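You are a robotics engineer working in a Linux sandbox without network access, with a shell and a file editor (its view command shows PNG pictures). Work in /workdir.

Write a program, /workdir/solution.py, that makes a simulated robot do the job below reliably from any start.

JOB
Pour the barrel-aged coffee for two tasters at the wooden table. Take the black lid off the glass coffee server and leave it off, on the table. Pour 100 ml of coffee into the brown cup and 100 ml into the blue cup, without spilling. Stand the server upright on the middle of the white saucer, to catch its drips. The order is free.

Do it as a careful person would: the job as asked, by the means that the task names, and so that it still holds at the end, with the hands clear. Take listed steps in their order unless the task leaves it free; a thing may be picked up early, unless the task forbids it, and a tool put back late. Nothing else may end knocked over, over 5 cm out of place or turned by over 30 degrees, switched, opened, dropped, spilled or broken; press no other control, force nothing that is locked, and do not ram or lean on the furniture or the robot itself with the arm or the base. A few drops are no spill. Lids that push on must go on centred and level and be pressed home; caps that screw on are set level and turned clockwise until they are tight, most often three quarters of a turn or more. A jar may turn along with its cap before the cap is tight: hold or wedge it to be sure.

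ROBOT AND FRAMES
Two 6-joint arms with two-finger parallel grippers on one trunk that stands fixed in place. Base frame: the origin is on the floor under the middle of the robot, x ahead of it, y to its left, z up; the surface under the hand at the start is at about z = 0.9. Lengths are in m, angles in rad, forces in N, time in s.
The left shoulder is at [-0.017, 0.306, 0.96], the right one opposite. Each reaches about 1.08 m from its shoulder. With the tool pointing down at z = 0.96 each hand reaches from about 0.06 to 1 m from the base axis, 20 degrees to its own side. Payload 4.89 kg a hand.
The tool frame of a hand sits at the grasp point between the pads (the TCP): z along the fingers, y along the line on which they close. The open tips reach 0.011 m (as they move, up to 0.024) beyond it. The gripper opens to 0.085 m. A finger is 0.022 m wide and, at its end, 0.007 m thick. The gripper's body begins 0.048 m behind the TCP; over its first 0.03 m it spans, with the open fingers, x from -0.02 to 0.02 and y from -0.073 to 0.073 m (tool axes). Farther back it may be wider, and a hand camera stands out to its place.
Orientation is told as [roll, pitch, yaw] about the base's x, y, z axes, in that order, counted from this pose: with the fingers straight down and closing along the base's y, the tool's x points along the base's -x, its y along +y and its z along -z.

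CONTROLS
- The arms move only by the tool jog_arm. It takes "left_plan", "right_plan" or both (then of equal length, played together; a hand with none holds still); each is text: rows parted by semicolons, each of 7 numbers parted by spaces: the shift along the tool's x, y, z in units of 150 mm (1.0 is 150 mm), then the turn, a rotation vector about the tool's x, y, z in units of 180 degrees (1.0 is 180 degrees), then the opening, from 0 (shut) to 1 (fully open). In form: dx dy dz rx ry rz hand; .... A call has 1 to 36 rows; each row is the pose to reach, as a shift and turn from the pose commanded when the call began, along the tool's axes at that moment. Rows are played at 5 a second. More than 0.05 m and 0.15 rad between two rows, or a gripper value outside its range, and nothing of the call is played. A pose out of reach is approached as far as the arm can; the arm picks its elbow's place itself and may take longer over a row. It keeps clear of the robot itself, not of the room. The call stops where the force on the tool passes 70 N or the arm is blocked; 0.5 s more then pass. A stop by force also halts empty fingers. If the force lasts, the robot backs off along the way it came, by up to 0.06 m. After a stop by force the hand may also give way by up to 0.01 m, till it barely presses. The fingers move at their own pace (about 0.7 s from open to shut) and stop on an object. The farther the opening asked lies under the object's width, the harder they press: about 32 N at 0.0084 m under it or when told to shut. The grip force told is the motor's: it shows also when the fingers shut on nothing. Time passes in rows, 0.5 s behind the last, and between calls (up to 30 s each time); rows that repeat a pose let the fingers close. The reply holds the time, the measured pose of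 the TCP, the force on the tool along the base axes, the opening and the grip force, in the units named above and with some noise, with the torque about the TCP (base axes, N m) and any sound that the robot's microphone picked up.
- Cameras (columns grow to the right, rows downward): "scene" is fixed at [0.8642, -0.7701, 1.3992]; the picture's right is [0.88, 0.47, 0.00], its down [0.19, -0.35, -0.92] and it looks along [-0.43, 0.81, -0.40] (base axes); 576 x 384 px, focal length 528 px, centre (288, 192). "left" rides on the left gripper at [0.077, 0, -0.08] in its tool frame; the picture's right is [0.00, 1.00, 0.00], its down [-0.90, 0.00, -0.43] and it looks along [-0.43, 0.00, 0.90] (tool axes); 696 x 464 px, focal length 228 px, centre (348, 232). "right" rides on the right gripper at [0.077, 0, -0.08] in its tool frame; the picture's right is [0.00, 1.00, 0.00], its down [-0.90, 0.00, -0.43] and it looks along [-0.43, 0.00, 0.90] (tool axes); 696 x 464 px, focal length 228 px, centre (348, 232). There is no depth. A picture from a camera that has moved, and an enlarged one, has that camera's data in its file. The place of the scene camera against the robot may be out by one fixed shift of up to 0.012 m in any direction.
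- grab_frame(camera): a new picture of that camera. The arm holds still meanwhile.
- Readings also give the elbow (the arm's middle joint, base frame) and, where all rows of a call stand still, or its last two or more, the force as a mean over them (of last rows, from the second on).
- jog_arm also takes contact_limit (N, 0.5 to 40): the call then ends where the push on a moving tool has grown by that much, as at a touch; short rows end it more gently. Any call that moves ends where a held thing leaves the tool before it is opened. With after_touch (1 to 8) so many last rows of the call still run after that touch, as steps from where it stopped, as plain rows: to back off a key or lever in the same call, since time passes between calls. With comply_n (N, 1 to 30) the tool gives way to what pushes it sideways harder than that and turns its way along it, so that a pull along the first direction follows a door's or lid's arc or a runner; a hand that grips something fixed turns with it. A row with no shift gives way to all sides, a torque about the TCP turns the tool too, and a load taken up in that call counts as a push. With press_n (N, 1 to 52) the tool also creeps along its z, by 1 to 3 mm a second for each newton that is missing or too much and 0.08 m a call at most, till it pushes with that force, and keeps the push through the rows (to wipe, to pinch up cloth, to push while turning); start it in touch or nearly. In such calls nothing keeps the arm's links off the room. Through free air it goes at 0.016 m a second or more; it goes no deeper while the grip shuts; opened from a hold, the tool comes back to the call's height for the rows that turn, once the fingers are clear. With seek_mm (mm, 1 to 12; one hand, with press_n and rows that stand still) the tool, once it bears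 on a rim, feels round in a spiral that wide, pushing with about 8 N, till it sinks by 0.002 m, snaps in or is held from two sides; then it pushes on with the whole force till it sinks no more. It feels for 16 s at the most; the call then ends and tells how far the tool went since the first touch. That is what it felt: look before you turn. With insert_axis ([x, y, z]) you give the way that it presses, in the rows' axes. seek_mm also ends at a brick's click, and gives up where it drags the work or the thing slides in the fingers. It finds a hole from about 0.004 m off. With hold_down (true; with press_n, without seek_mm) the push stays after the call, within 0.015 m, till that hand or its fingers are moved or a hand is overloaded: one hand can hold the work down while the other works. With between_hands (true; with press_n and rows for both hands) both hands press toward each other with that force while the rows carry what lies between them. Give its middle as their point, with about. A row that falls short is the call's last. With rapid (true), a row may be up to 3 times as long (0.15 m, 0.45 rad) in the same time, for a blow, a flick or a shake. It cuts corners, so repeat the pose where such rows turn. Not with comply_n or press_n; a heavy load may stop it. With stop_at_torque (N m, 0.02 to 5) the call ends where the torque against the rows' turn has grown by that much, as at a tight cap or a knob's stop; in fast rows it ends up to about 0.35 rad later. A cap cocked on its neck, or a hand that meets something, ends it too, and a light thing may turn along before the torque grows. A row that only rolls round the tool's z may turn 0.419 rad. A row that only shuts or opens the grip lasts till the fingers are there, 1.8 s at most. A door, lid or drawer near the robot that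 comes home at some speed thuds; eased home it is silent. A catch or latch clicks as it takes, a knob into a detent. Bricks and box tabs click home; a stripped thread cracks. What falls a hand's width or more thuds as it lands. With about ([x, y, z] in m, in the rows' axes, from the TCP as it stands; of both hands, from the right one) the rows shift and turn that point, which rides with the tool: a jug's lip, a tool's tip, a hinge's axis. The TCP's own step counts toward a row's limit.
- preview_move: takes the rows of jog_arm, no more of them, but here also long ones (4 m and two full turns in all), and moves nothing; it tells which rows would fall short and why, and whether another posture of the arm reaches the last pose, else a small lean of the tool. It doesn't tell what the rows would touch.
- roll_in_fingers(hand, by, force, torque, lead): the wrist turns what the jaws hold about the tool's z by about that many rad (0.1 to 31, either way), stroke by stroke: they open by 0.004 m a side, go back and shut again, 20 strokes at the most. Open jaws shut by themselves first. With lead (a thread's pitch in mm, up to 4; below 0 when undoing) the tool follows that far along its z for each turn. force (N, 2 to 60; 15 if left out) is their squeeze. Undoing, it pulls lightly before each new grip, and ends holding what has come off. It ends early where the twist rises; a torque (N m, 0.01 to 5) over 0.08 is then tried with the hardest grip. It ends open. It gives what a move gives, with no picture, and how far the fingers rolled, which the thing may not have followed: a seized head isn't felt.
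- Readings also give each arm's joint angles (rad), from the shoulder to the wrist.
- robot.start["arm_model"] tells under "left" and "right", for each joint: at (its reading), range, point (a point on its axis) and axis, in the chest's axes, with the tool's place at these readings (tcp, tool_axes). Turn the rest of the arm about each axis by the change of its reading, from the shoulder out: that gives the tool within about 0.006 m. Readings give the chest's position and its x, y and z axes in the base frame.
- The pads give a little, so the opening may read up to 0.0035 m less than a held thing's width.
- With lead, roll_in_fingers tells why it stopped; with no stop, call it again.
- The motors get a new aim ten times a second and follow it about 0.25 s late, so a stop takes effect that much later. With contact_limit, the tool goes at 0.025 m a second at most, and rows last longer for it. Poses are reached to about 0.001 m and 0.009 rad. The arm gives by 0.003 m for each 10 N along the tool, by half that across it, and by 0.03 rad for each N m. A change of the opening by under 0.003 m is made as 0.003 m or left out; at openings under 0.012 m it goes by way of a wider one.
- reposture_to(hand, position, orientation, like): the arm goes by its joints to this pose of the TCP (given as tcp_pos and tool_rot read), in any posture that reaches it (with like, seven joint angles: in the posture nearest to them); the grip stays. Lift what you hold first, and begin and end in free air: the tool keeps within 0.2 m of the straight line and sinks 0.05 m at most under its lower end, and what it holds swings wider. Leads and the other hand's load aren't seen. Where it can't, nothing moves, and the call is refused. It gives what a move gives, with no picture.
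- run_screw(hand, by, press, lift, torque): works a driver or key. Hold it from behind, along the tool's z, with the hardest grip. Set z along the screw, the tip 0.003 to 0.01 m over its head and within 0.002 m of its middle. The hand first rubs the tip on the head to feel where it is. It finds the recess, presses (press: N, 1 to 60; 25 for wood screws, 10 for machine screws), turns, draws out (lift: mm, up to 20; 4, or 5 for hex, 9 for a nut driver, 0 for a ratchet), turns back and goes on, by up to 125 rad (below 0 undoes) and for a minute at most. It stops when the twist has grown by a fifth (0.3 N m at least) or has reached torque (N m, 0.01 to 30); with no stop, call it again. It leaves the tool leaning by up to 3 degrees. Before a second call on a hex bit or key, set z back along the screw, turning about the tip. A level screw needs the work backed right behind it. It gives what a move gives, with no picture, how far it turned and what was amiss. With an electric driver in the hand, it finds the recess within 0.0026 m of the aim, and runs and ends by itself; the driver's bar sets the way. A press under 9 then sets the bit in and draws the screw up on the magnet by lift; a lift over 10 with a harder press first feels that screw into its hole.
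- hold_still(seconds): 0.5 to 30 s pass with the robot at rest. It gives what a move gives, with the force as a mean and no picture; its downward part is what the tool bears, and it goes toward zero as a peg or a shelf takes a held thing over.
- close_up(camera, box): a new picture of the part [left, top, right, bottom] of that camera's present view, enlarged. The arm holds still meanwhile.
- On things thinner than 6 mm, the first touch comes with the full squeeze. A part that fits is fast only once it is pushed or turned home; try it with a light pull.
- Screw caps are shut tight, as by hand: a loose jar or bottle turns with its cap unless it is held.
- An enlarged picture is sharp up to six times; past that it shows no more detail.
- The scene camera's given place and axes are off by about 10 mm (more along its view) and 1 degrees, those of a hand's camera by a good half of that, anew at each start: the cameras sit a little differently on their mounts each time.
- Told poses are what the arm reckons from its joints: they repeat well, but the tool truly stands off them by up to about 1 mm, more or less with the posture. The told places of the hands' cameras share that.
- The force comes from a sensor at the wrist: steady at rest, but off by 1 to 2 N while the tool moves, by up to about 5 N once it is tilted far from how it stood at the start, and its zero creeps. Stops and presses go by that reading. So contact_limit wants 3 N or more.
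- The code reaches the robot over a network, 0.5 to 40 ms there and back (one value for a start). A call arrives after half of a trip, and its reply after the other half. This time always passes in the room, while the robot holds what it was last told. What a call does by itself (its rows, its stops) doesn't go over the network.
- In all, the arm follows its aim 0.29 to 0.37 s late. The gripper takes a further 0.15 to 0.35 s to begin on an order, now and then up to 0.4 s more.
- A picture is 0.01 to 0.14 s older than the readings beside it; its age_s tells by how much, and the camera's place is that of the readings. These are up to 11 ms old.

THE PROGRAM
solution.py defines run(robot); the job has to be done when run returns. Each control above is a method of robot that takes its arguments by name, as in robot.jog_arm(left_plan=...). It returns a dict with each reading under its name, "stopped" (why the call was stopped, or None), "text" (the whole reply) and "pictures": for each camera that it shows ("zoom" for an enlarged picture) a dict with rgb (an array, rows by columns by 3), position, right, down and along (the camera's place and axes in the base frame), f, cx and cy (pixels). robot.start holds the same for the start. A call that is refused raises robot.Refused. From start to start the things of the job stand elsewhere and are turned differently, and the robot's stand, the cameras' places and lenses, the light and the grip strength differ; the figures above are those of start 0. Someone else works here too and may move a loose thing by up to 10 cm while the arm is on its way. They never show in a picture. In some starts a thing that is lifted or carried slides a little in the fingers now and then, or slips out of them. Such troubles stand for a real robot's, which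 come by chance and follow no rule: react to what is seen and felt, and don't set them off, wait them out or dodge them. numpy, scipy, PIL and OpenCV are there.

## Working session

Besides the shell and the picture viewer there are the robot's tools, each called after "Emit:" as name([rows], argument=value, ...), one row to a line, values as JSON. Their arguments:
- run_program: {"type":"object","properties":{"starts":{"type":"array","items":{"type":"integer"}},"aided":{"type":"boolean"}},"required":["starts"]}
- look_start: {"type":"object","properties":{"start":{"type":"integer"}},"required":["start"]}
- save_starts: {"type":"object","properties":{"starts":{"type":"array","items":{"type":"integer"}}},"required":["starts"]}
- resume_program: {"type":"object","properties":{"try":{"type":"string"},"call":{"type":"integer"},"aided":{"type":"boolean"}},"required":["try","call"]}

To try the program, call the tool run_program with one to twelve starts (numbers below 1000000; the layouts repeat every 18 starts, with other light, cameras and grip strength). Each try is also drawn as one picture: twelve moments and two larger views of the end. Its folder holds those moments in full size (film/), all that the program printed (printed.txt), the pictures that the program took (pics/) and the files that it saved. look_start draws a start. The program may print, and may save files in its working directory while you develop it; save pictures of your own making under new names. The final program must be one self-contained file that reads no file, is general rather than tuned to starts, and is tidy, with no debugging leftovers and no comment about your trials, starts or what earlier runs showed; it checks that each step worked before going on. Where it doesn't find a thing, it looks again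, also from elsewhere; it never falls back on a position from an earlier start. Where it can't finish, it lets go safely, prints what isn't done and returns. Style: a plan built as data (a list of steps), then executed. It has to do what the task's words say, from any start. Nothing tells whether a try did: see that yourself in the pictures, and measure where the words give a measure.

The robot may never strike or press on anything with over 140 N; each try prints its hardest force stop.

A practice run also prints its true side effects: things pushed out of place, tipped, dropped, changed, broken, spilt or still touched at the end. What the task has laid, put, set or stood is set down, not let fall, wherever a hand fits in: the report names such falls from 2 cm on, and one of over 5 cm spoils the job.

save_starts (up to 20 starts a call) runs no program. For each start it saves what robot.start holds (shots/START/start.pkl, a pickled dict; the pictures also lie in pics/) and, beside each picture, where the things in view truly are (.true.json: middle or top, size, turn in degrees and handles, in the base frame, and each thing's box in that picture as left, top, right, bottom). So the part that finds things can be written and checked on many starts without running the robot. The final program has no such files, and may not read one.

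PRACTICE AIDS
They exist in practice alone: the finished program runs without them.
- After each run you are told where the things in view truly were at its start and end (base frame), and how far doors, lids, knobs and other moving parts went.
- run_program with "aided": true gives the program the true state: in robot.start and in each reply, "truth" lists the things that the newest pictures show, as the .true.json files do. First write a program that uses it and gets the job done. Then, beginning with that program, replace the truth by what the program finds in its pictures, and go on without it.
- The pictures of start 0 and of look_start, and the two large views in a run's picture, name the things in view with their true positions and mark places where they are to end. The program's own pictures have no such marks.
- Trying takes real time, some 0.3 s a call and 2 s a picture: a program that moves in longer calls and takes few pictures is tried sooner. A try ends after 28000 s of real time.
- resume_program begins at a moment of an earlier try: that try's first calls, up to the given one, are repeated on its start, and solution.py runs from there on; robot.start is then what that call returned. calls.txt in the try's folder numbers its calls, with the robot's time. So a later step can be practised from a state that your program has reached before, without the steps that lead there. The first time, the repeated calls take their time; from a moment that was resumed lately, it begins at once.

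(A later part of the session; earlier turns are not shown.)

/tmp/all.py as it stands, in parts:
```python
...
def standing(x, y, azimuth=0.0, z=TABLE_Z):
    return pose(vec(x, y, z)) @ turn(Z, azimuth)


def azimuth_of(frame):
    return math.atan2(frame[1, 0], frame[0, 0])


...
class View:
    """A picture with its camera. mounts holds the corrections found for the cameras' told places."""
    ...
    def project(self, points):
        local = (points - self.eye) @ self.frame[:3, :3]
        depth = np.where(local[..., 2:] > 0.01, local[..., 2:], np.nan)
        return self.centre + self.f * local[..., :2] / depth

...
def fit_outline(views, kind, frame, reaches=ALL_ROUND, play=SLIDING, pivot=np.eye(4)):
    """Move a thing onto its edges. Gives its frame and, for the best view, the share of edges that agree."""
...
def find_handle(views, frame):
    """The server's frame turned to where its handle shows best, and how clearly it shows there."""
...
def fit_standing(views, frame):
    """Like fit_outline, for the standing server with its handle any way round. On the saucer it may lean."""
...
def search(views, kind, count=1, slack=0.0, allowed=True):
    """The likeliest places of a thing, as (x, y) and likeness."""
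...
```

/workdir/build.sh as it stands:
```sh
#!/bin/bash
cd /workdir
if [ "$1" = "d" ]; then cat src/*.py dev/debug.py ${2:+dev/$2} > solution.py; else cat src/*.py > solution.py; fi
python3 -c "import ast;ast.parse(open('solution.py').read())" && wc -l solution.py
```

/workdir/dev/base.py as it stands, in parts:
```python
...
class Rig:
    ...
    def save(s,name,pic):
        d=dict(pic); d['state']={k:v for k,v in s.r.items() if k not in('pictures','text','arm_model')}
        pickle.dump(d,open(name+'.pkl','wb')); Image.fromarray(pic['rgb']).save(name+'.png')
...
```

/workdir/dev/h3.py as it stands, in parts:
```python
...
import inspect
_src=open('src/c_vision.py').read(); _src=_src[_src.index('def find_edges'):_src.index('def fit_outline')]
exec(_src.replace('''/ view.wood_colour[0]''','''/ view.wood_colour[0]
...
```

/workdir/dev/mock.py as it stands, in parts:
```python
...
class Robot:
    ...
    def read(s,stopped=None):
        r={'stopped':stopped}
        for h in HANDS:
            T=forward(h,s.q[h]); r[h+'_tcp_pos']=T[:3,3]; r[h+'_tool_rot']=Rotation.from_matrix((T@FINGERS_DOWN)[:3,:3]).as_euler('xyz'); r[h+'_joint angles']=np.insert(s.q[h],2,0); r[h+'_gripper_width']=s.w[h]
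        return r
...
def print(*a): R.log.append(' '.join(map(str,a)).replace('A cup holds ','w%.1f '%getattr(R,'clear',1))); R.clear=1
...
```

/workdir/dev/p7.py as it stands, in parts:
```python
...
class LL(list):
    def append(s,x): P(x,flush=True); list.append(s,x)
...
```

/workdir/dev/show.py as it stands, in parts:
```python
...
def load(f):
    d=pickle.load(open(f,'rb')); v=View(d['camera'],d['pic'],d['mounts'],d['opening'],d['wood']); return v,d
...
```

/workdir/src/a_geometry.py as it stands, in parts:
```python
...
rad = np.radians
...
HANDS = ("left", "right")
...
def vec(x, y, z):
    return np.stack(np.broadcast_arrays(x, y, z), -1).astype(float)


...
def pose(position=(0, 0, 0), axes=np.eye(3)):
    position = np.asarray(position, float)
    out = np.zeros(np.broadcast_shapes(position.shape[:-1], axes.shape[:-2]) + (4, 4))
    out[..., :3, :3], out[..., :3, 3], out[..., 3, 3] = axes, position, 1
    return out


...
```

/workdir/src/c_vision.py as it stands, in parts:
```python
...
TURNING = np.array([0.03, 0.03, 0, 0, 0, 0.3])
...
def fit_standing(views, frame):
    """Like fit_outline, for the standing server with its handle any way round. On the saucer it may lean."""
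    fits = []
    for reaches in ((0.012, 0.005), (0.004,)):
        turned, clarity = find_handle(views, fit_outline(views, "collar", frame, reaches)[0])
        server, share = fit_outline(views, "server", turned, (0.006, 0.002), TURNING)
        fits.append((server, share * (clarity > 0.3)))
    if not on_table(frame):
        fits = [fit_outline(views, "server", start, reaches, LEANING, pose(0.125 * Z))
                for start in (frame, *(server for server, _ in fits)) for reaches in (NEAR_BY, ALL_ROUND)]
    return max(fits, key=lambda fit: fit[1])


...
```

```bash
cd /workdir && export OMP_NUM_THREADS=1 OPENBLAS_NUM_THREADS=1 && cat dev/show.py | head -30; cat > dev/z1.py <<'E'
import glob,pickle,sys
exec(''.join(open(f).read() for f in sorted(glob.glob('/workdir/src/*.py'))))
from PIL import Image
np.set_printoptions(precision=3,suppress=True,linewidth=200)
mounts={'left': np.array([-0.008, 5.039, 4.128, -7.189, -5.671, 2.507])/1000, 'right': np.array([-3. , 5.007, 8.904, -7.675, -1.363, -6.174])/1000}
g=standing(0.3022,0.2336,rad(178.5))
rows=[]
for k in (2,3):
    S=pickle.load(open(f'runs/046_start135/survey{k}.pkl','rb'))
    views=[View(c,p,mounts,o) for c,p,t,o in S]
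    print(k,'search',search(views,'server',4))
    for reaches in ((0.012,0.005),(0.004,)):
        c,sh=fit_outline(views,'collar',g,reaches); t,cl=find_handle(views,c); s,share=fit_outline(views,'server',t,(0.006,0.002),TURNING)
        print(reaches,c[:2,3],sh,np.degrees(azimuth_of(t)),cl,share)
    for v in views:
        t,cl=find_handle([v],g); print(v.camera,v.eye,'az %.0f cl %.2f'%(np.degrees(azimuth_of(t)),cl), 'share %.2f'%fit_outline([v],'server',g,(0.006,0.002),TURNING)[1])
    row=[]
    for v in views:
        m=np.nan_to_num(v.project(g[:3,3]+0.06*Z),nan=-500); im=Image.fromarray(v.rgb.astype(np.uint8)).crop((m[0]-50,m[1]-50,m[0]+50,m[1]+50)).resize((150,150)); row.append(np.array(im))
    rows.append(np.hstack(row))
Image.fromarray(np.vstack(rows)).save('dev/o.png')
E
python3 dev/z1.py
```

```text
import sys,pickle,glob
src=''.join(open(f).read() for f in sorted(glob.glob('src/[abcde]_*.py'))); exec(src)
from PIL import Image, ImageDraw
np.set_printoptions(precision=2,suppress=True,linewidth=200)
def load(f):
    d=pickle.load(open(f,'rb')); v=View(d['camera'],d['pic'],d['mounts'],d['opening'],d['wood']); return v,d
def draw(v,kind,frames,S=2,crop=None):
    im=Image.fromarray((255*(v.rgb/255)**0.75).astype(np.uint8)).resize((696*S,464*S),Image.BICUBIC); D=ImageDraw.Draw(im)
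    for fr,col in zip(frames,['cyan','magenta','yellow']):
        own,_=outline(kind,apply(np.linalg.inv(fr),v.eye[None])[0]); U=v.project(apply(fr,own))*S
        for u in U:
            if np.isfinite(u).all(): D.ellipse([u[0]-1,u[1]-1,u[0]+1,u[1]+1],fill=col)
    if crop:
        c=np.nanmedian(U,0); w=max(np.nanpercentile(np.abs(U-c),97)*1.3,100); im=im.crop([c[0]-w*1.2,c[1]-w*0.8,c[0]+w*1.2,c[1]+w*0.8])
    return im
def sheet(ims,cols=2,w=780):
    h=w*2//3; M=Image.new('RGB',(w*cols,h*((len(ims)+cols-1)//cols)))
    for j,im in enumerate(ims): M.paste(im.resize((w,h),Image.LANCZOS),((j%cols)*w,(j//cols)*h))
    M.save('dev/o.png')
if __name__=='__main__':
    ims=[]
    for f in sys.argv[1:]:
        v,d=load(f); im=draw(v,d['kind'],[d['before'],d['after']],3,True) if 'after' in d else Image.fromarray(v.rgb.astype(np.uint8)); ims.append(im)
    sheet(ims,2 if len(ims)<5 else 3,780 if len(ims)<5 else 560)
2 search [(array([ 0.788, -0.19 ]), np.float64(0.6018557497319058)), (array([0.296, 0.23 ]), np.float64(0.4094278175134284)), (array([ 0.88 , -0.186]), np.float64(0.3263391919724854)), (array([ 1.112, -0.514]), np.float64(0.27054271310511113))]
(0.012, 0.005) [0.298 0.231] 0.814516129032258 174.49999999999997 0.24775755461568552 0.8150289017341041
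(0.004,) [0.298 0.231] 0.7983870967741935 174.49999999999997 0.24886163475000694 0.8265895953757226
left [0.358 0.165 1.407] az -180 cl 0.50 share 0.39
left [0.601 0.315 1.339] az -180 cl 0.37 share 0.61
left [0.744 0.089 1.327] az 178 cl 0.00 share 0.00
left [0.654 0.085 1.332] az 178 cl 0.00 share 0.00
left [ 0.599 -0.125  1.329] az -90 cl 0.57 share 0.00
right [ 0.363 -0.169  1.406] az -122 cl 0.67 share 0.84
right [ 0.604 -0.314  1.334] az 178 cl 0.00 share 0.00
right [ 0.747 -0.087  1.325] az -46 cl 0.21 share 0.12
right [ 0.659 -0.089  1.329] az 178 cl 0.00 share 0.00
right [0.599 0.123 1.326] az -178 cl 0.41 share 0.35
3 search [(array([ 0.8  , -0.198]), np.float64(0.5002427821491435)), (array([0.296, 0.23 ]), np.float64(0.3384218157921506)), (array([ 0.576, -0.462]), np.float64(0.2654338416845704)), (array([ 0.888, -0.178]), np.float64(0.2638723635651734))]
(0.012, 0.005) [0.298 0.23 ] 0.6960000000000001 178.5 0.5788853943120489 0.7341040462427746
(0.004,) [0.298 0.231] 0.672 -179.50000000000003 0.5852375686333641 0.7398843930635839
left [0.359 0.234 1.408] az -180 cl 1.03 share 0.48
left [0.601 0.386 1.337] az 20 cl 0.36 share 0.65
left [0.746 0.158 1.329] az 178 cl 0.00 share 0.00
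left [0.656 0.155 1.331] az 178 cl 0.00 share 0.00
left [ 0.599 -0.056  1.328] az -174 cl 0.70 share 0.45
right [ 0.363 -0.238  1.405] az -122 cl 0.72 share 0.70
right [ 0.604 -0.385  1.335] az 178 cl 0.00 share 0.00
right [ 0.747 -0.156  1.325] az 178 cl 0.00 share 0.00
right [ 0.661 -0.159  1.329] az 178 cl 0.00 share 0.00
right [0.599 0.054 1.324] az -60 cl 0.43 share 0.00
```

View /workdir/dev/o.png

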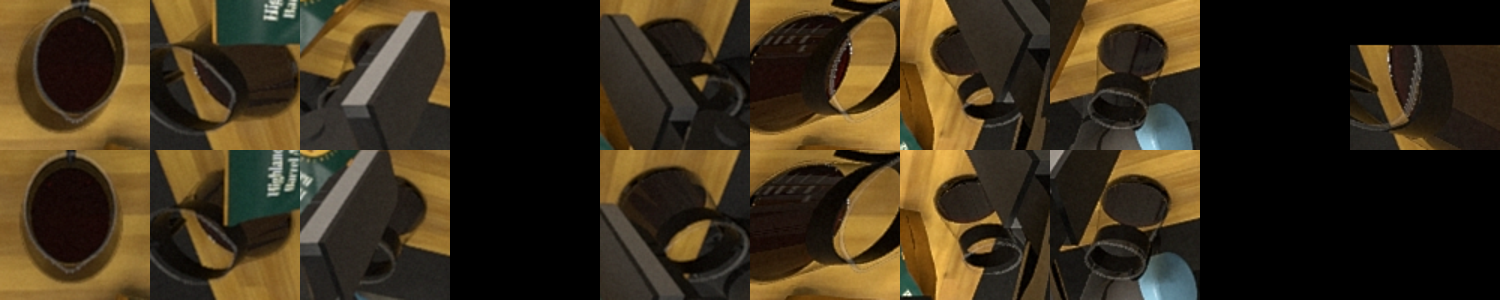

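```bash
cd /workdir && python3 - <<'E'
p='src/c_vision.py'; s=open(p).read(); a="fits.append((server, share * (clarity > 0.3)))"
assert a in s
s=s.replace(a,"fits.append((server, share * (clarity > 0.3 or share > 0.75)))"); open(p,'w').write(s)
E
./build.sh && python3 dev/lint.py; grep -c DEBUG solution.py; md5sum solution.py
```

```text
1595 solution.py
unused def run
0
037bb23cc86388e4eccf2b5da223be80  solution.py
```

Emit:
run_program(starts=[1008,1009,1010,1011,1012,1013,1014,1015,1016,1017,1018,1019])

```text
start 1008: the program ran to its end; ended at 436 s after 269 calls; force stops 0; side effects: none; picture: runs/047_start1008/film.png
truly, at the start (base frame, m): coffee server middle [0.525, -0.284, 0.96], turned 171.0 degrees; coffee cup middle [0.335, -0.238, 0.929], turned 143.0 degrees; coffee cup middle [0.36, 0.107, 0.929], turned -69.0 degrees; saucer middle [0.718, 0.096, 0.91], turned -116.0 degrees; server lid middle [0.514, -0.282, 1.017], turned 171.0 degrees; coffee bag middle [0.508, 0.242, 0.992], turned 71.0 degrees
truly, at the end (base frame, m): coffee server middle [0.708, 0.103, 0.971], turned -41.0 degrees; coffee cup middle [0.335, -0.238, 0.929], turned 143.0 degrees; coffee cup middle [0.36, 0.107, 0.929], turned -69.0 degrees; saucer middle [0.718, 0.096, 0.91], turned -116.0 degrees; coffee bag middle [0.508, 0.242, 0.992], turned 71.0 degrees
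truly, parts that move: kitchen scale tare button slides from 0 (shut) to 2 (open) mm: -0 at the start, -0 to -0 on the way, -0 at the end
A cup holds 98 ml.
A cup holds 99 ml.
Done.

start 1009: the program ran to its end; ended at 385 s after 224 calls; force stops 0; side effects: none; picture: runs/047_start1009/film.png
truly, at the start (base frame, m): coffee server middle [0.764, 0.206, 0.96], turned 105.0 degrees; coffee cup middle [0.981, 0.032, 0.929], turned 128.0 degrees; coffee cup middle [0.695, -0.121, 0.929], turned -81.0 degrees; saucer middle [0.366, -0.048, 0.91], turned 9.0 degrees; teaspoon middle [0.57, -0.23, 0.907], turned -6.0 degrees; kitchen scale tare button middle [0.474, 0.175, 0.919], slid to -0.0 (shut 0.0, open 0.002); coffee bag middle [0.79, -0.331, 0.992], turned -109.0 degrees; kitchen scale middle [0.56, 0.23, 0.909], turned -90.0 degrees; server lid middle [0.761, 0.217, 1.017], turned 105.0 degrees
truly, at the end (base frame, m): coffee server middle [0.369, -0.059, 0.971], turned 110.0 degrees; coffee cup middle [0.981, 0.032, 0.929], turned 128.0 degrees; coffee cup middle [0.695, -0.121, 0.929], turned -81.0 degrees; saucer middle [0.366, -0.048, 0.91], turned 9.0 degrees; kitchen scale tare button middle [0.474, 0.175, 0.919], slid to -0.0 (shut 0.0, open 0.002); kitchen scale middle [0.56, 0.23, 0.909], turned -90.0 degrees
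truly, parts that move: kitchen scale tare button slides from 0 (shut) to 2 (open) mm: -0 at the start, -0 to -0 on the way, -0 at the end
A cup holds 99 ml.
A cup holds 100 ml.
Done.

start 1010: the program ran to its end; ended at 546 s after 310 calls; force stops 0; side effects: none; picture: runs/047_start1010/film.png
truly, at the start (base frame, m): coffee server middle [0.507, -0.285, 0.96], turned 68.0 degrees; coffee cup middle [0.273, 0.108, 0.929], turned 83.0 degrees; coffee cup middle [0.687, 0.069, 0.929], turned -88.0 degrees; saucer middle [1.032, 0.16, 0.91], turned 122.0 degrees; server lid middle [0.511, -0.275, 1.017], turned 68.0 degrees; coffee bag middle [0.565, 0.331, 0.992], turned 71.0 degrees
truly, at the end (base frame, m): coffee server middle [1.026, 0.152, 0.971], turned 60.0 degrees; coffee cup middle [0.273, 0.108, 0.929], turned 83.0 degrees; coffee cup middle [0.687, 0.069, 0.929], turned -88.0 degrees; saucer middle [1.032, 0.16, 0.91], turned 122.0 degrees; server lid middle [0.352, -0.266, 0.911], turned 68.0 degrees; coffee bag middle [0.565, 0.331, 0.992], turned 71.0 degrees
truly, parts that move: kitchen scale tare button slides from 0 (shut) to 2 (open) mm: -0 at the start, -0 to -0 on the way, -0 at the end
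Could not pour 100 ml into one cup: the server is not where it was.
A cup holds 98 ml.
A cup holds 98 ml.
Done.

start 1011: the program ran to its end; ended at 440 s after 264 calls; force stops 0; side effects: none; picture: runs/047_start1011/film.png
truly, at the start (base frame, m): coffee server middle [0.634, 0.107, 0.96], turned -161.0 degrees; coffee cup middle [0.288, 0.05, 0.929], turned 121.0 degrees; coffee cup middle [0.345, 0.322, 0.929], turned 101.0 degrees; saucer middle [0.942, 0.055, 0.91], turned 58.0 degrees; coffee bag middle [0.508, 0.381, 0.992], turned 71.0 degrees; server lid middle [0.624, 0.103, 1.017], turned -161.0 degrees; teaspoon middle [0.83, 0.23, 0.907], turned 174.0 degrees; kitchen scale middle [0.84, -0.23, 0.909], turned 90.0 degrees
truly, at the end (base frame, m): coffee server middle [0.945, 0.045, 0.971], turned 102.0 degrees; coffee cup middle [0.288, 0.05, 0.929], turned 122.0 degrees; coffee cup middle [0.345, 0.322, 0.929], turned 101.0 degrees; saucer middle [0.942, 0.056, 0.91], turned 58.0 degrees; coffee bag middle [0.508, 0.381, 0.992], turned 71.0 degrees
truly, parts that move: kitchen scale tare button slides from 0 (shut) to 2 (open) mm: -0 at the start, -0 to -0 on the way, -0 at the end
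A cup holds 99 ml.
A cup holds 100 ml.
Done.

start 1012: the program ran to its end; ended at 365 s after 219 calls; force stops 0; side effects: none; picture: runs/047_start1012/film.png
truly, at the start (base frame, m): coffee server middle [0.53, -0.143, 0.96], turned 85.0 degrees; coffee cup middle [0.397, -0.08, 0.929], turned -87.0 degrees; coffee cup middle [0.431, 0.251, 0.929], turned -178.0 degrees; saucer middle [0.829, 0.116, 0.91], turned -83.0 degrees; server lid middle [0.531, -0.132, 1.017], turned 85.0 degrees; coffee bag middle [0.592, 0.381, 0.992], turned 71.0 degrees; teaspoon middle [0.83, 0.28, 0.907], turned 174.0 degrees
truly, at the end (base frame, m): coffee server middle [0.836, 0.106, 0.971], turned 121.0 degrees; coffee cup middle [0.397, -0.08, 0.929], turned -87.0 degrees; coffee cup middle [0.431, 0.251, 0.929], turned -178.0 degrees; saucer middle [0.829, 0.116, 0.91], turned -83.0 degrees; coffee bag middle [0.592, 0.381, 0.992], turned 71.0 degrees
truly, parts that move: kitchen scale tare button slides from 0 (shut) to 2 (open) mm: -0 at the start, -0 to -0 on the way, -0 at the end
A cup holds 99 ml.
A cup holds 99 ml.
Done.

start 1013: the program ran to its end; ended at 564 s after 304 calls; force stops 0; side effects: none; picture: runs/047_start1013/film.png
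truly, at the start (base frame, m): coffee server middle [0.377, -0.104, 0.96], turned 27.0 degrees; coffee cup middle [0.395, 0.2, 0.929], turned -4.0 degrees; coffee cup middle [0.727, -0.035, 0.929], turned -134.0 degrees; saucer middle [1.002, 0.078, 0.91], turned -114.0 degrees; server lid middle [0.387, -0.099, 1.017], turned 27.0 degrees; coffee bag middle [0.563, 0.331, 0.992], turned 71.0 degrees
truly, at the end (base frame, m): coffee server middle [0.991, 0.083, 0.971], turned -14.0 degrees; coffee cup middle [0.395, 0.2, 0.929], turned -3.0 degrees; coffee cup middle [0.727, -0.035, 0.929], turned -134.0 degrees; saucer middle [1.002, 0.078, 0.91], turned -115.0 degrees; coffee bag middle [0.563, 0.331, 0.992], turned 71.0 degrees
truly, parts that move: kitchen scale tare button slides from 0 (shut) to 2 (open) mm: -0 at the start, -0 to -0 on the way, -0 at the end
A cup holds 99 ml.
Could not pour 100 ml into the other cup: the server does not sit well in the hand.
A cup holds 101 ml.
Done.

start 1014: the program ran to its end; ended at 443 s after 254 calls; force stops 0; side effects: none; picture: runs/047_start1014/film.png
truly, at the start (base frame, m): coffee server middle [0.509, -0.3, 0.96], turned -11.0 degrees; coffee cup middle [0.352, -0.095, 0.929], turned 145.0 degrees; coffee cup middle [0.727, 0.043, 0.929], turned -87.0 degrees; saucer middle [0.971, -0.024, 0.91], turned -124.0 degrees; server lid middle [0.52, -0.302, 1.017], turned -11.0 degrees; coffee bag middle [0.508, 0.218, 0.992], turned 71.0 degrees
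truly, at the end (base frame, m): coffee server middle [0.965, -0.013, 0.971], turned -59.0 degrees; coffee cup middle [0.352, -0.095, 0.929], turned 145.0 degrees; coffee cup middle [0.727, 0.043, 0.929], turned -87.0 degrees; saucer middle [0.971, -0.024, 0.91], turned -123.0 degrees; coffee bag middle [0.508, 0.218, 0.992], turned 71.0 degrees
truly, parts that move: kitchen scale tare button slides from 0 (shut) to 2 (open) mm: -0 at the start, -0 to -0 on the way, -0 at the end
A cup holds 99 ml.
A cup holds 98 ml.
Done.

start 1015: the program ran to its end; ended at 425 s after 253 calls; force stops 0; side effects: none; picture: runs/047_start1015/film.png
truly, at the start (base frame, m): coffee server middle [0.797, 0.154, 0.96], turned -128.0 degrees; coffee cup middle [1.036, -0.084, 0.929], turned 116.0 degrees; coffee cup middle [0.791, -0.211, 0.929], turned 40.0 degrees; saucer middle [0.385, -0.077, 0.91], turned -128.0 degrees; kitchen scale tare button middle [0.474, 0.075, 0.919], slid to -0.0 (shut 0.0, open 0.002); teaspoon middle [0.57, -0.33, 0.907], turned -6.0 degrees; kitchen scale middle [0.56, 0.13, 0.909], turned -90.0 degrees
truly, at the end (base frame, m): coffee server middle [0.39, -0.087, 0.971], turned 101.0 degrees; coffee cup middle [1.036, -0.084, 0.929], turned 116.0 degrees; coffee cup middle [0.791, -0.211, 0.929], turned 40.0 degrees; saucer middle [0.385, -0.077, 0.91], turned -129.0 degrees
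truly, parts that move: kitchen scale tare button slides from 0 (shut) to 2 (open) mm: -0 at the start, -0 to -0 on the way, -0 at the end
A cup holds 98 ml.
A cup holds 101 ml.
Done.

start 1016: the program ran to its end; ended at 381 s after 225 calls; force stops 0; side effects: none; picture: runs/047_start1016/film.png
truly, at the start (base frame, m): coffee server middle [0.6, -0.295, 0.96], turned 65.0 degrees; coffee cup middle [0.294, 0.101, 0.929], turned 159.0 degrees; coffee cup middle [0.542, 0.154, 0.929], turned -172.0 degrees; saucer middle [0.984, -0.04, 0.91], turned 75.0 degrees; server lid middle [0.605, -0.285, 1.017], turned 65.0 degrees; coffee bag middle [0.508, 0.289, 0.992], turned 71.0 degrees
truly, at the end (base frame, m): coffee server middle [0.989, -0.045, 0.97], turned 102.0 degrees; coffee cup middle [0.294, 0.101, 0.929], turned 160.0 degrees; coffee cup middle [0.542, 0.154, 0.929], turned -172.0 degrees; saucer middle [0.984, -0.039, 0.91], turned 75.0 degrees; coffee bag middle [0.508, 0.289, 0.992], turned 71.0 degrees
truly, parts that move: kitchen scale tare button slides from 0 (shut) to 2 (open) mm: -0 at the start, -0 to -0 on the way, -0 at the end
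A cup holds 98 ml.
A cup holds 99 ml.
Done.

start 1017: the program ran to its end; ended at 433 s after 260 calls; force stops 0; side effects: none; picture: runs/047_start1017/film.png
truly, at the start (base frame, m): coffee server middle [0.531, -0.04, 0.96], turned -137.0 degrees; coffee cup middle [0.295, -0.042, 0.929], turned -40.0 degrees; coffee cup middle [0.571, 0.166, 0.929], turned -99.0 degrees; saucer middle [0.8, -0.018, 0.91], turned 95.0 degrees; coffee bag middle [0.422, 0.331, 0.992], turned 71.0 degrees; server lid middle [0.523, -0.048, 1.017], turned -137.0 degrees; kitchen scale middle [0.84, -0.23, 0.909], turned 90.0 degrees
truly, at the end (base frame, m): coffee server middle [0.791, -0.008, 0.971], turned -60.0 degrees; coffee cup middle [0.295, -0.042, 0.929], turned -40.0 degrees; coffee cup middle [0.571, 0.166, 0.929], turned -99.0 degrees; saucer middle [0.8, -0.018, 0.91], turned 96.0 degrees; coffee bag middle [0.422, 0.331, 0.992], turned 71.0 degrees
truly, parts that move: kitchen scale tare button slides from 0 (shut) to 2 (open) mm: -0 at the start, -0 to -0 on the way, -0 at the end
A cup holds 100 ml.
A cup holds 99 ml.
Done.

start 1018: the program ran to its end; ended at 353 s after 203 calls; force stops 0; side effects: none; picture: runs/047_start1018/film.png
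truly, at the start (base frame, m): coffee server middle [0.409, -0.12, 0.96], turned 131.0 degrees; coffee cup middle [0.404, 0.229, 0.929], turned -19.0 degrees; coffee cup middle [0.424, 0.067, 0.929], turned -178.0 degrees; saucer middle [0.941, 0.073, 0.91], turned -58.0 degrees; server lid middle [0.402, -0.112, 1.017], turned 131.0 degrees; coffee bag middle [0.549, 0.381, 0.992], turned 71.0 degrees
truly, at the end (base frame, m): coffee server middle [0.93, 0.076, 0.971], turned -12.0 degrees; coffee cup middle [0.404, 0.229, 0.929], turned -19.0 degrees; coffee cup middle [0.424, 0.067, 0.929], turned -178.0 degrees; saucer middle [0.94, 0.074, 0.91], turned -61.0 degrees; coffee bag middle [0.549, 0.381, 0.992], turned 71.0 degrees
truly, parts that move: kitchen scale tare button slides from 0 (shut) to 2 (open) mm: -0 at the start, -0 to -0 on the way, -0 at the end
A cup holds 99 ml.
A cup holds 101 ml.
Done.

start 1019: the program ran to its end; ended at 675 s after 355 calls; force stops 0; side effects: none; picture: runs/047_start1019/film.png
truly, at the start (base frame, m): coffee server middle [0.907, 0.151, 0.96], turned 152.0 degrees; coffee cup middle [1.002, -0.046, 0.929], turned -35.0 degrees; coffee cup middle [1.03, -0.216, 0.929], turned 11.0 degrees; saucer middle [0.397, 0.02, 0.91], turned 76.0 degrees; kitchen scale tare button middle [0.474, 0.175, 0.919], slid to -0.0 (shut 0.0, open 0.002); kitchen scale middle [0.56, 0.23, 0.909], turned -90.0 degrees; teaspoon middle [0.57, -0.23, 0.907], turned -6.0 degrees
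truly, at the end (base frame, m): coffee server middle [0.408, 0.026, 0.971], turned -142.0 degrees; coffee cup middle [1.002, -0.046, 0.929], turned -35.0 degrees; coffee cup middle [1.03, -0.216, 0.929], turned 11.0 degrees; saucer middle [0.397, 0.02, 0.91], turned 76.0 degrees; kitchen scale tare button middle [0.474, 0.175, 0.919], slid to -0.0 (shut 0.0, open 0.002); kitchen scale middle [0.56, 0.23, 0.909], turned -90.0 degrees
truly, parts that move: kitchen scale tare button slides from 0 (shut) to 2 (open) mm: -0 at the start, -0 to -0 on the way, -0 at the end
Could not pour 100 ml into one cup: there is no room to pour.
Could not pour 100 ml into one cup: there is no room to pour.
A cup holds 101 ml.
Could not pour 100 ml into the other cup: the server does not sit well in the hand.
Could not pour 100 ml into the other cup: the server is not where it was.
A cup holds 100 ml.
Done.
```

```bash
cd /workdir && ls runs/047_start1019 runs/047_start1019/film && cat > dev/ends.py <<'E'
import sys,glob
from PIL import Image, ImageDraw
ds=sorted(d for r in sys.argv[1:] for d in glob.glob(f'runs/{r}_start*'))
W,H=520,347; C=3
M=Image.new('RGB',(W*C,H*((len(ds)+C-1)//C)))
for j,d in enumerate(ds):
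    f=sorted(glob.glob(d+'/film/*.png'))
    f=[x for x in f if 'scene' in x] or f
    im=Image.open(f[-1]).convert('RGB').resize((W,H),Image.LANCZOS); ImageDraw.Draw(im).text((4,4),d.split('start')[1],fill='yellow')
    M.paste(im,((j%C)*W,(j//C)*H))
M.save('dev/o.png')
E
python3 dev/ends.py 047
```

```text
runs/047_start1019:
calls.txt
film
film.png
pics
printed.txt
solution.py

runs/047_start1019/film:
00_0s.png
01_29s.png
02_54s.png
03_83s.png
04_127s.png
05_163s.png
06_194s.png
07_286s.png
08_341s.png
09_438s.png
10_542s.png
11_675s.png
```

View /workdir/dev/o.png

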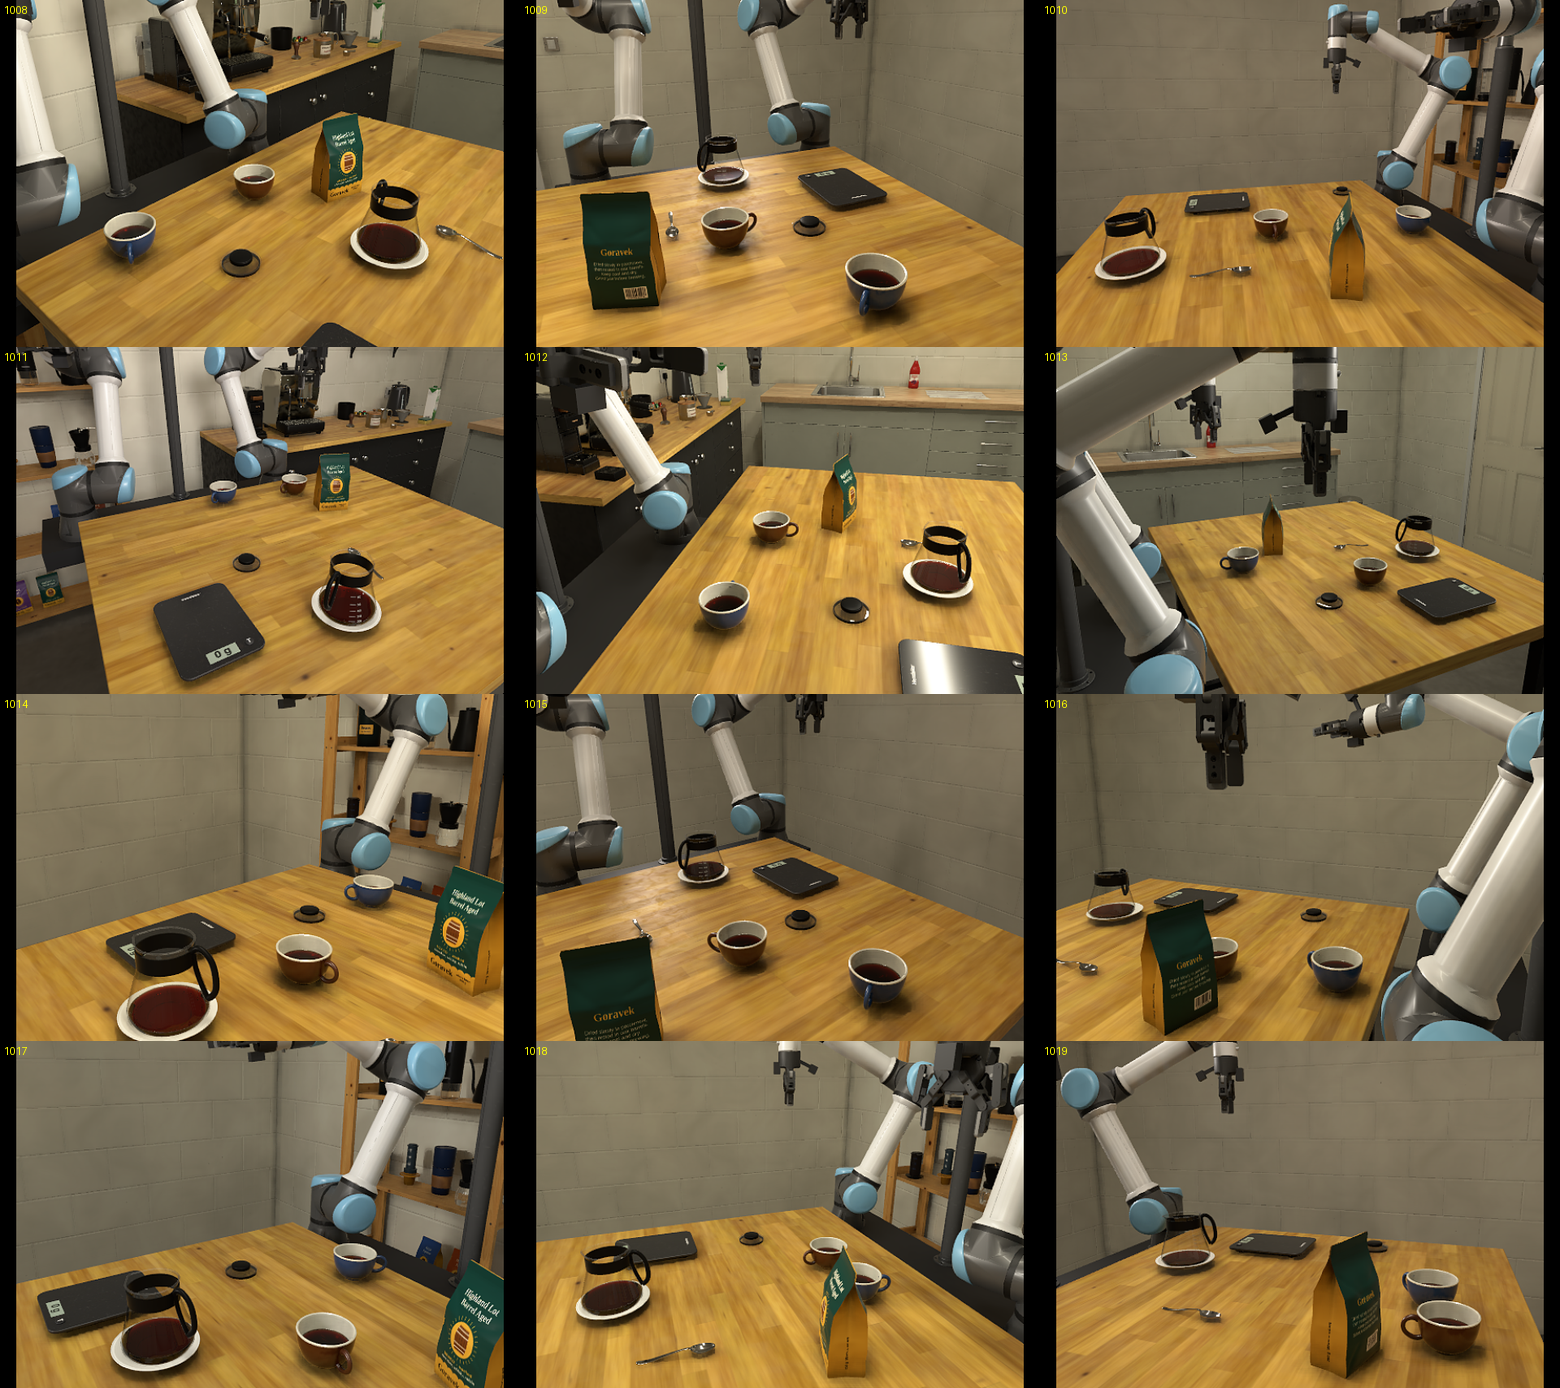

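```bash
cd /workdir && cut -c1-110 runs/047_start1010/calls.txt | sed -n 36,110p | grep -v preview; ls runs/047_start1010/pics | grep png | tr '\n' ' '
```

```text
36 50.7 s grab_frame
38 55.1 s jog_arm
40 67.2 s jog_arm
41 67.3 s grab_frame
43 68.8 s jog_arm
45 70.4 s jog_arm
47 71.7 s jog_arm
48 74.0 s jog_arm
50 78.3 s jog_arm
52 80.2 s jog_arm
53 82.3 s jog_arm
55 84.6 s jog_arm
56 84.6 s grab_frame
58 118.3 s jog_arm
59 118.4 s grab_frame
61 122.3 s jog_arm
63 124.8 s jog_arm
64 124.8 s grab_frame
66 129.0 s jog_arm
67 129.0 s grab_frame
69 132.6 s jog_arm
70 132.6 s grab_frame
72 139.0 s jog_arm
73 139.0 s grab_frame
75 143.2 s jog_arm
76 143.2 s grab_frame
78 147.5 s jog_arm
80 150.1 s jog_arm
81 150.1 s grab_frame
83 154.3 s jog_arm
84 154.3 s grab_frame
86 157.8 s jog_arm
87 157.9 s grab_frame
89 164.2 s jog_arm
90 164.2 s grab_frame
92 168.4 s jog_arm
93 168.4 s grab_frame
95 172.8 s jog_arm
97 206.7 s jog_arm
98 208.4 s reposture_to
100 213.1 s jog_arm
101 213.1 s grab_frame
103 215.6 s jog_arm
104 215.6 s grab_frame
105 218.3 s jog_arm
107 221.8 s jog_arm
108 223.9 s jog_arm
109 225.8 s jog_arm
000_left.png 000_right.png 000_scene.png 008_left.png 011_left.png 015_left.png 019_left.png 022_left.png 028_right.png 032_right.png 035_right.png 039_right.png 042_right.png 049_right.png 067_right.png 071_right.png 077_left.png 081_left.png 084_left.png 088_left.png 091_left.png 097_right.png 100_right.png 104_right.png 107_right.png 111_right.png 120_right.png 124_right.png 139_right.png 147_left.png 148_right.png 150_zoom.png 153_zoom.png 156_zoom.png 159_zoom.png 163_zoom.png 166_zoom.png 169_zoom.png 172_zoom.png 175_zoom.png 179_zoom.png 181_zoom.png 184_zoom.png 186_zoom.png 190_zoom.png 192_zoom.png 195_zoom.png 197_zoom.png 200_zoom.png 203_zoom.png 206_right.png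 219_left.png 220_right.png 221_zoom.png 225_zoom.png 228_zoom.png 231_zoom.png 233_zoom.png 236_zoom.png 239_zoom.png 242_zoom.png 244_zoom.png 247_zoom.png 249_zoom.png 252_zoom.png 255_zoom.png 258_right.png 265_right.png 280_right.png 288_left.png 291_left.png 308_left.png 321_right.png 322_left.png 334_left.png 335_right.png 
```

View /workdir/runs/047_start1010/film.png

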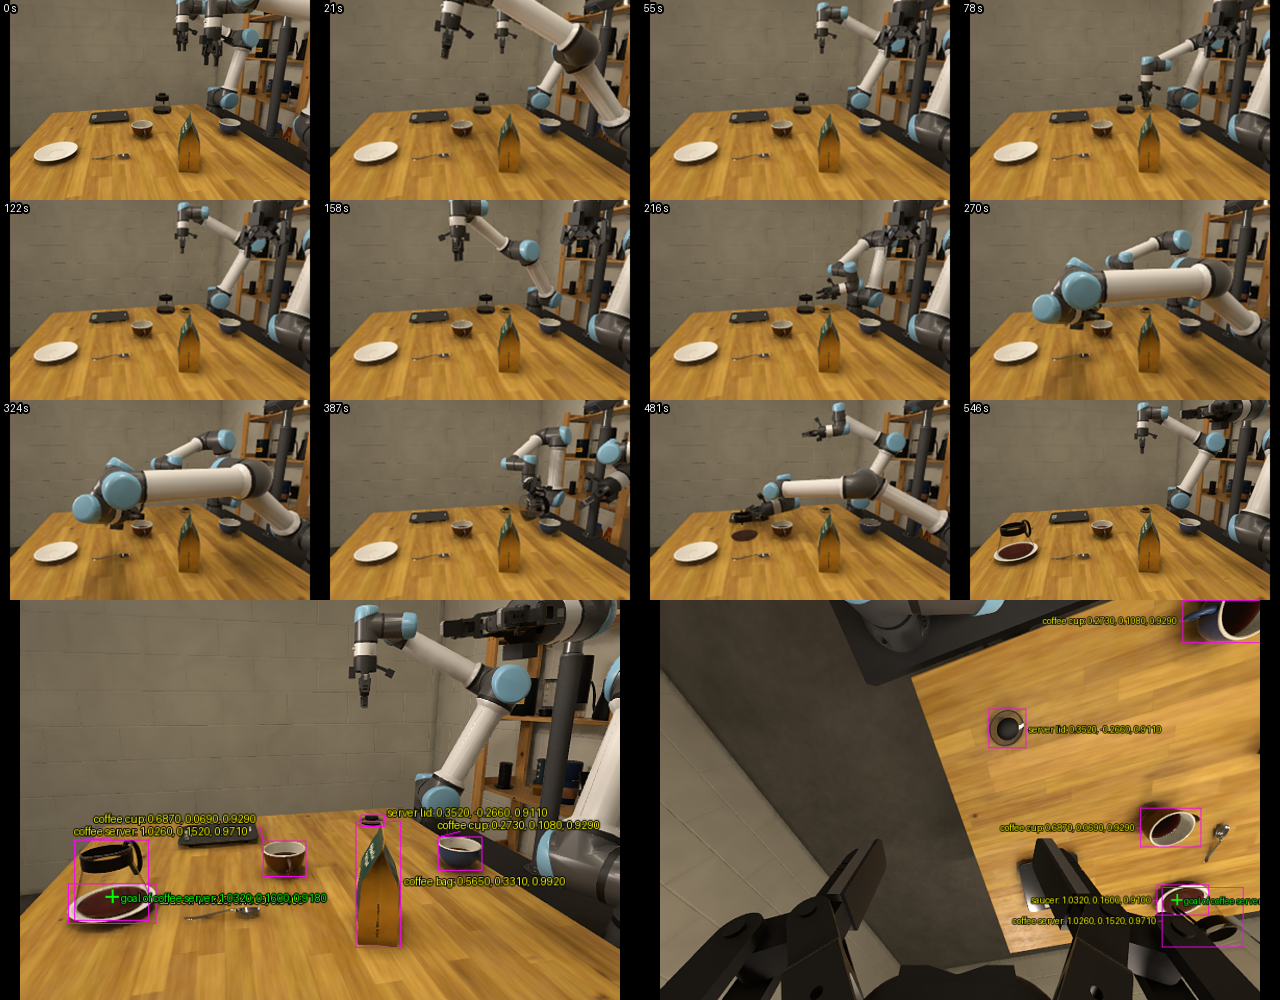

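View /workdir/runs/047_start1019/film.png

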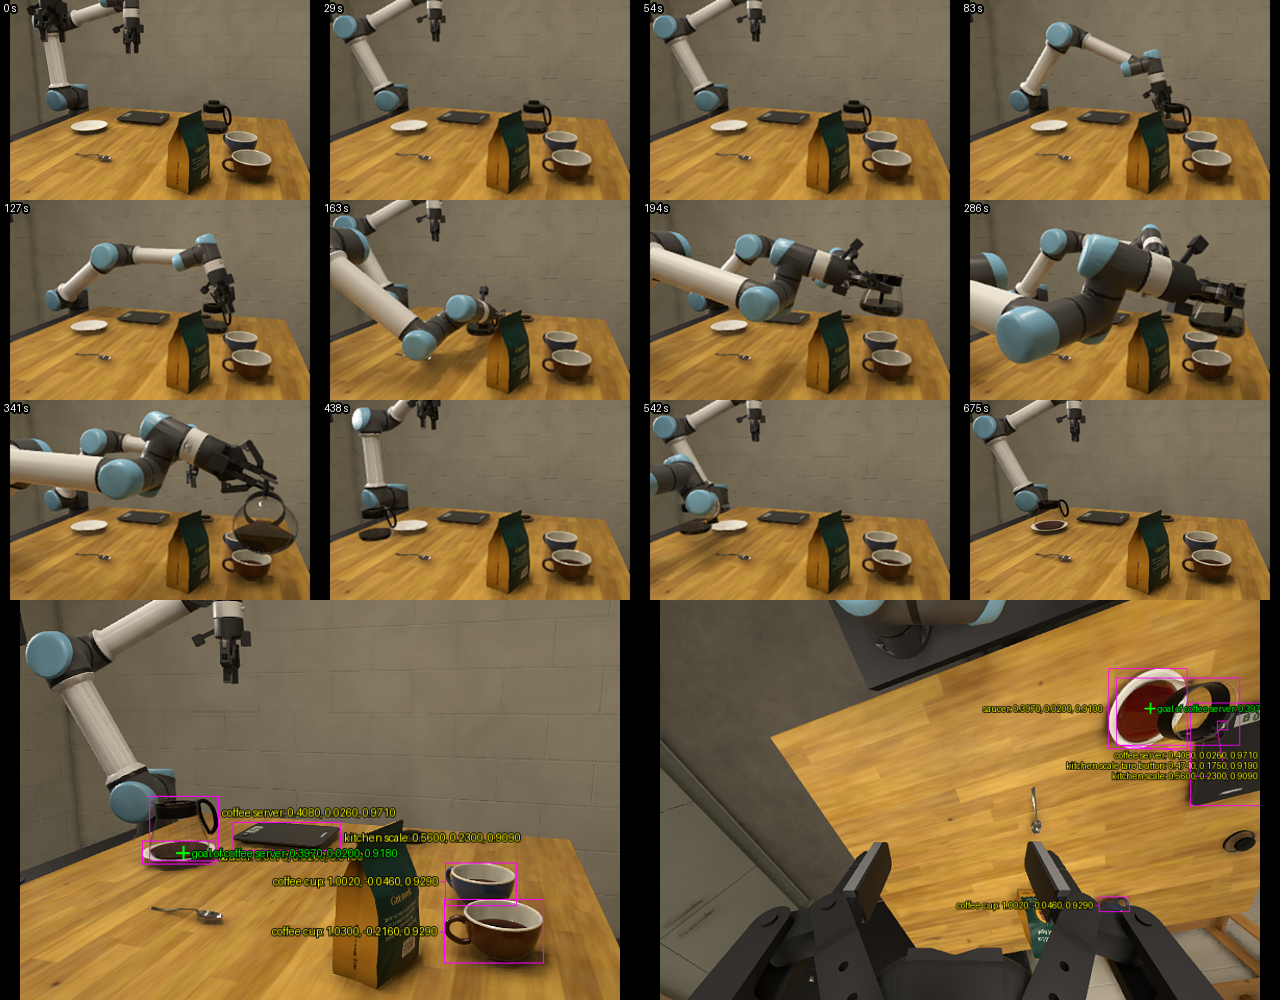

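```bash
cd /workdir && export OMP_NUM_THREADS=1 OPENBLAS_NUM_THREADS=1 && cat runs/047_start1010/pics/049_right.json | head -30; cat > dev/z2.py <<'E'
import glob,json,sys
exec(''.join(open(f).read() for f in sorted(glob.glob('/workdir/src/*.py'))))
from PIL import Image
np.set_printoptions(precision=3,suppress=True,linewidth=200)
mounts={h:np.zeros(6) for h in HANDS}
d=sys.argv[1]; ims=[]
for n in sys.argv[2:]:
    im=Image.open(f'{d}/pics/{n}.png').convert('RGB'); ims.append(im.resize((520,347)))
M=Image.new('RGB',(520*3,347*((len(ims)+2)//3)))
for j,im in enumerate(ims): M.paste(im,((j%3)*520,(j//3)*347))
M.save('dev/o.png')
E
python3 dev/z2.py runs/047_start1010 028_right 032_right 049_right 067_right 071_right 097_right 100_right 120_right 124_right
```

```text
{"position": [0.434, -0.2719, 1.1654], "right": [-0.0003, 1.0, -0.0029], "down": [0.9031, 0.0015, 0.4295], "along": [0.4295, -0.0025, -0.9031], "f": 228.4, "cx": 348.0, "cy": 232.0, "age_s": 0.049}
```

View /workdir/dev/o.png

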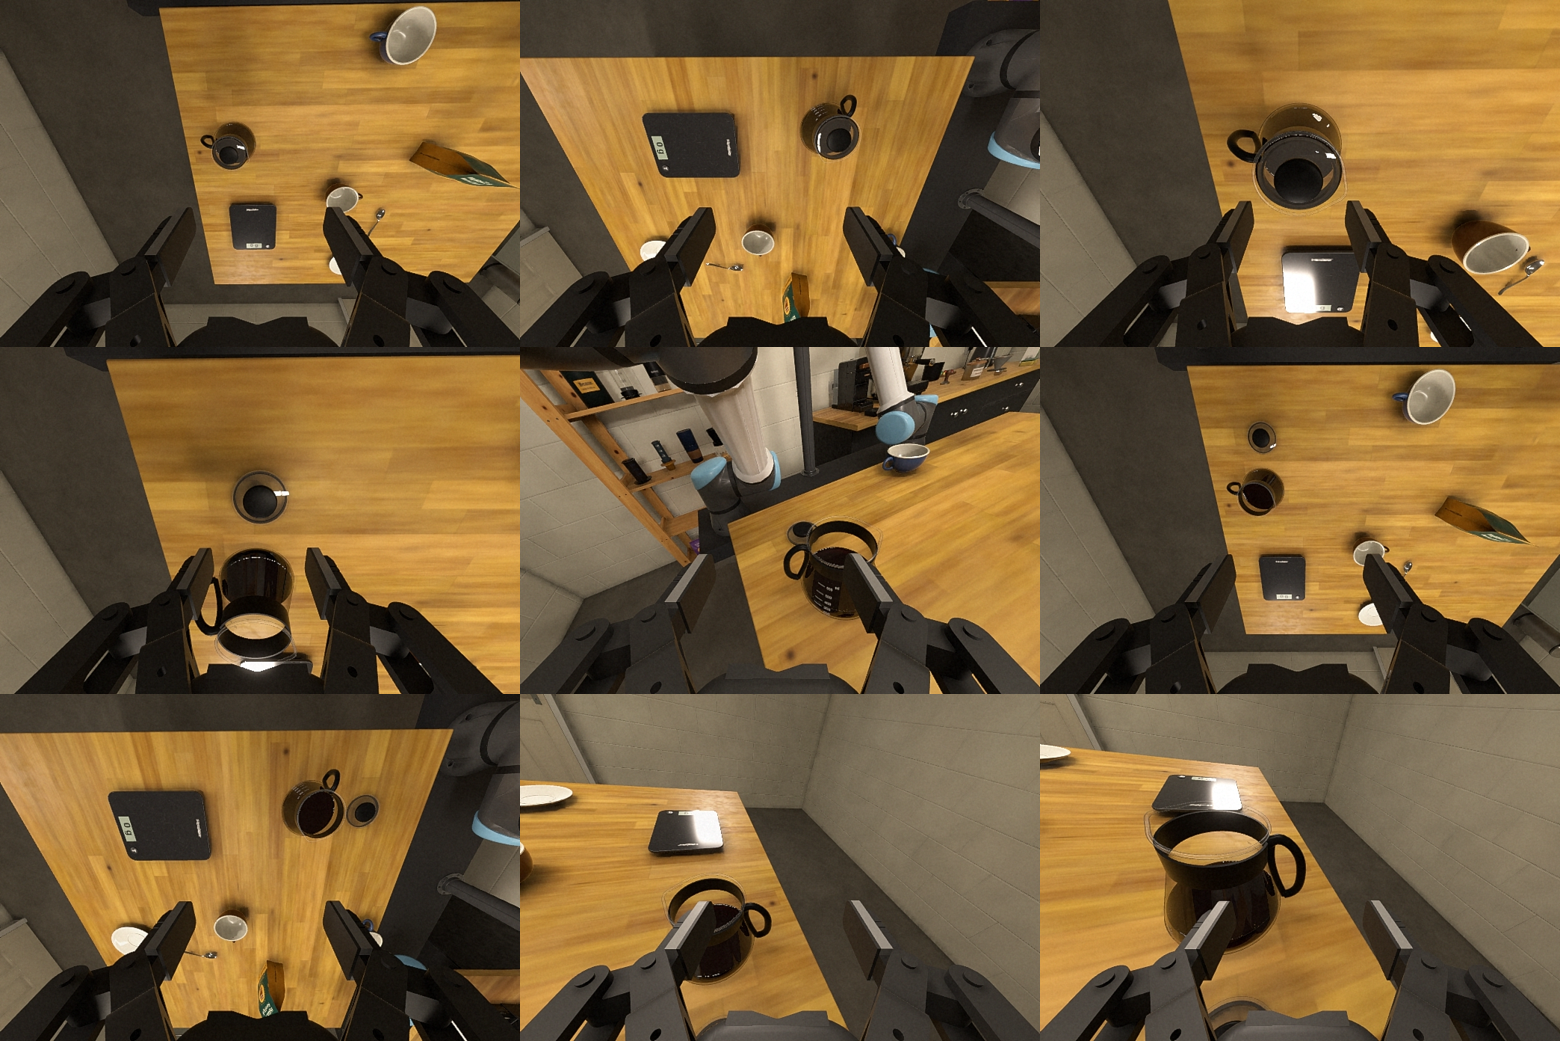

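```bash
cd /workdir && export OMP_NUM_THREADS=1 OPENBLAS_NUM_THREADS=1 && cat > dev/z3.py <<'E'
import glob,json,sys
exec(''.join(open(f).read() for f in sorted(glob.glob('/workdir/src/*.py'))))
from PIL import Image
np.set_printoptions(precision=3,suppress=True,linewidth=200)
mounts={h:np.zeros(6) for h in HANDS}
d=sys.argv[1]; g=standing(*map(float,sys.argv[2].split(',')))
for n in sys.argv[3:]:
    p=json.load(open(f'{d}/pics/{n}.json')); p['rgb']=np.array(Image.open(f'{d}/pics/{n}.png').convert('RGB'))
    v=View(n.split('_')[1],p,mounts,0.064 if n[:3] in ('049','067') else 0.085)
    fits=[fit_standing([v],pose(vec(dx,dy,0))@g) for dx in (-0.03,0,0.03) for dy in (-0.03,0,0.03)]
    f,s=max(fits,key=lambda t:t[1]); print(n,f[:2,3],'az %.0f share %.2f'%(np.degrees(azimuth_of(f)),s))
E
python3 dev/z3.py runs/047_start1010 0.50,-0.275 028_right 032_right 049_right 067_right 071_right 097_right 100_right 120_right 124_right; python3 - <<'E'
from PIL import Image
import glob
fs=sorted(glob.glob('/workdir/runs/047_start1010/film/*.png'))[2:6]
print(fs, Image.open(fs[0]).size)
M=Image.new('RGB',(1600,400))
for j,f in enumerate(fs):
    im=Image.open(f).convert('RGB'); w,h=im.size
    M.paste(im.crop((int(w*.42),int(h*.38),int(w*.62),int(h*.68))).resize((400,400),Image.LANCZOS),(j*400,0))
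M.save('/workdir/dev/o.png')
E
```

```text
028_right [ 0.514 -0.275] az -114 share 0.73
032_right [ 0.506 -0.273] az -109 share 0.67
049_right [ 0.513 -0.275] az -115 share 0.51
067_right [ 0.489 -0.27 ] az 167 share 0.35
071_right [ 0.486 -0.27 ] az -108 share 0.51
097_right [ 0.49  -0.272] az -110 share 0.61
100_right [ 0.485 -0.272] az -108 share 0.61
120_right [ 0.488 -0.271] az -111 share 0.50
124_right [ 0.49  -0.271] az -110 share 0.54
['/workdir/runs/047_start1010/film/02_55s.png', '/workdir/runs/047_start1010/film/03_78s.png', '/workdir/runs/047_start1010/film/04_122s.png', '/workdir/runs/047_start1010/film/05_158s.png'] (640, 400)
```

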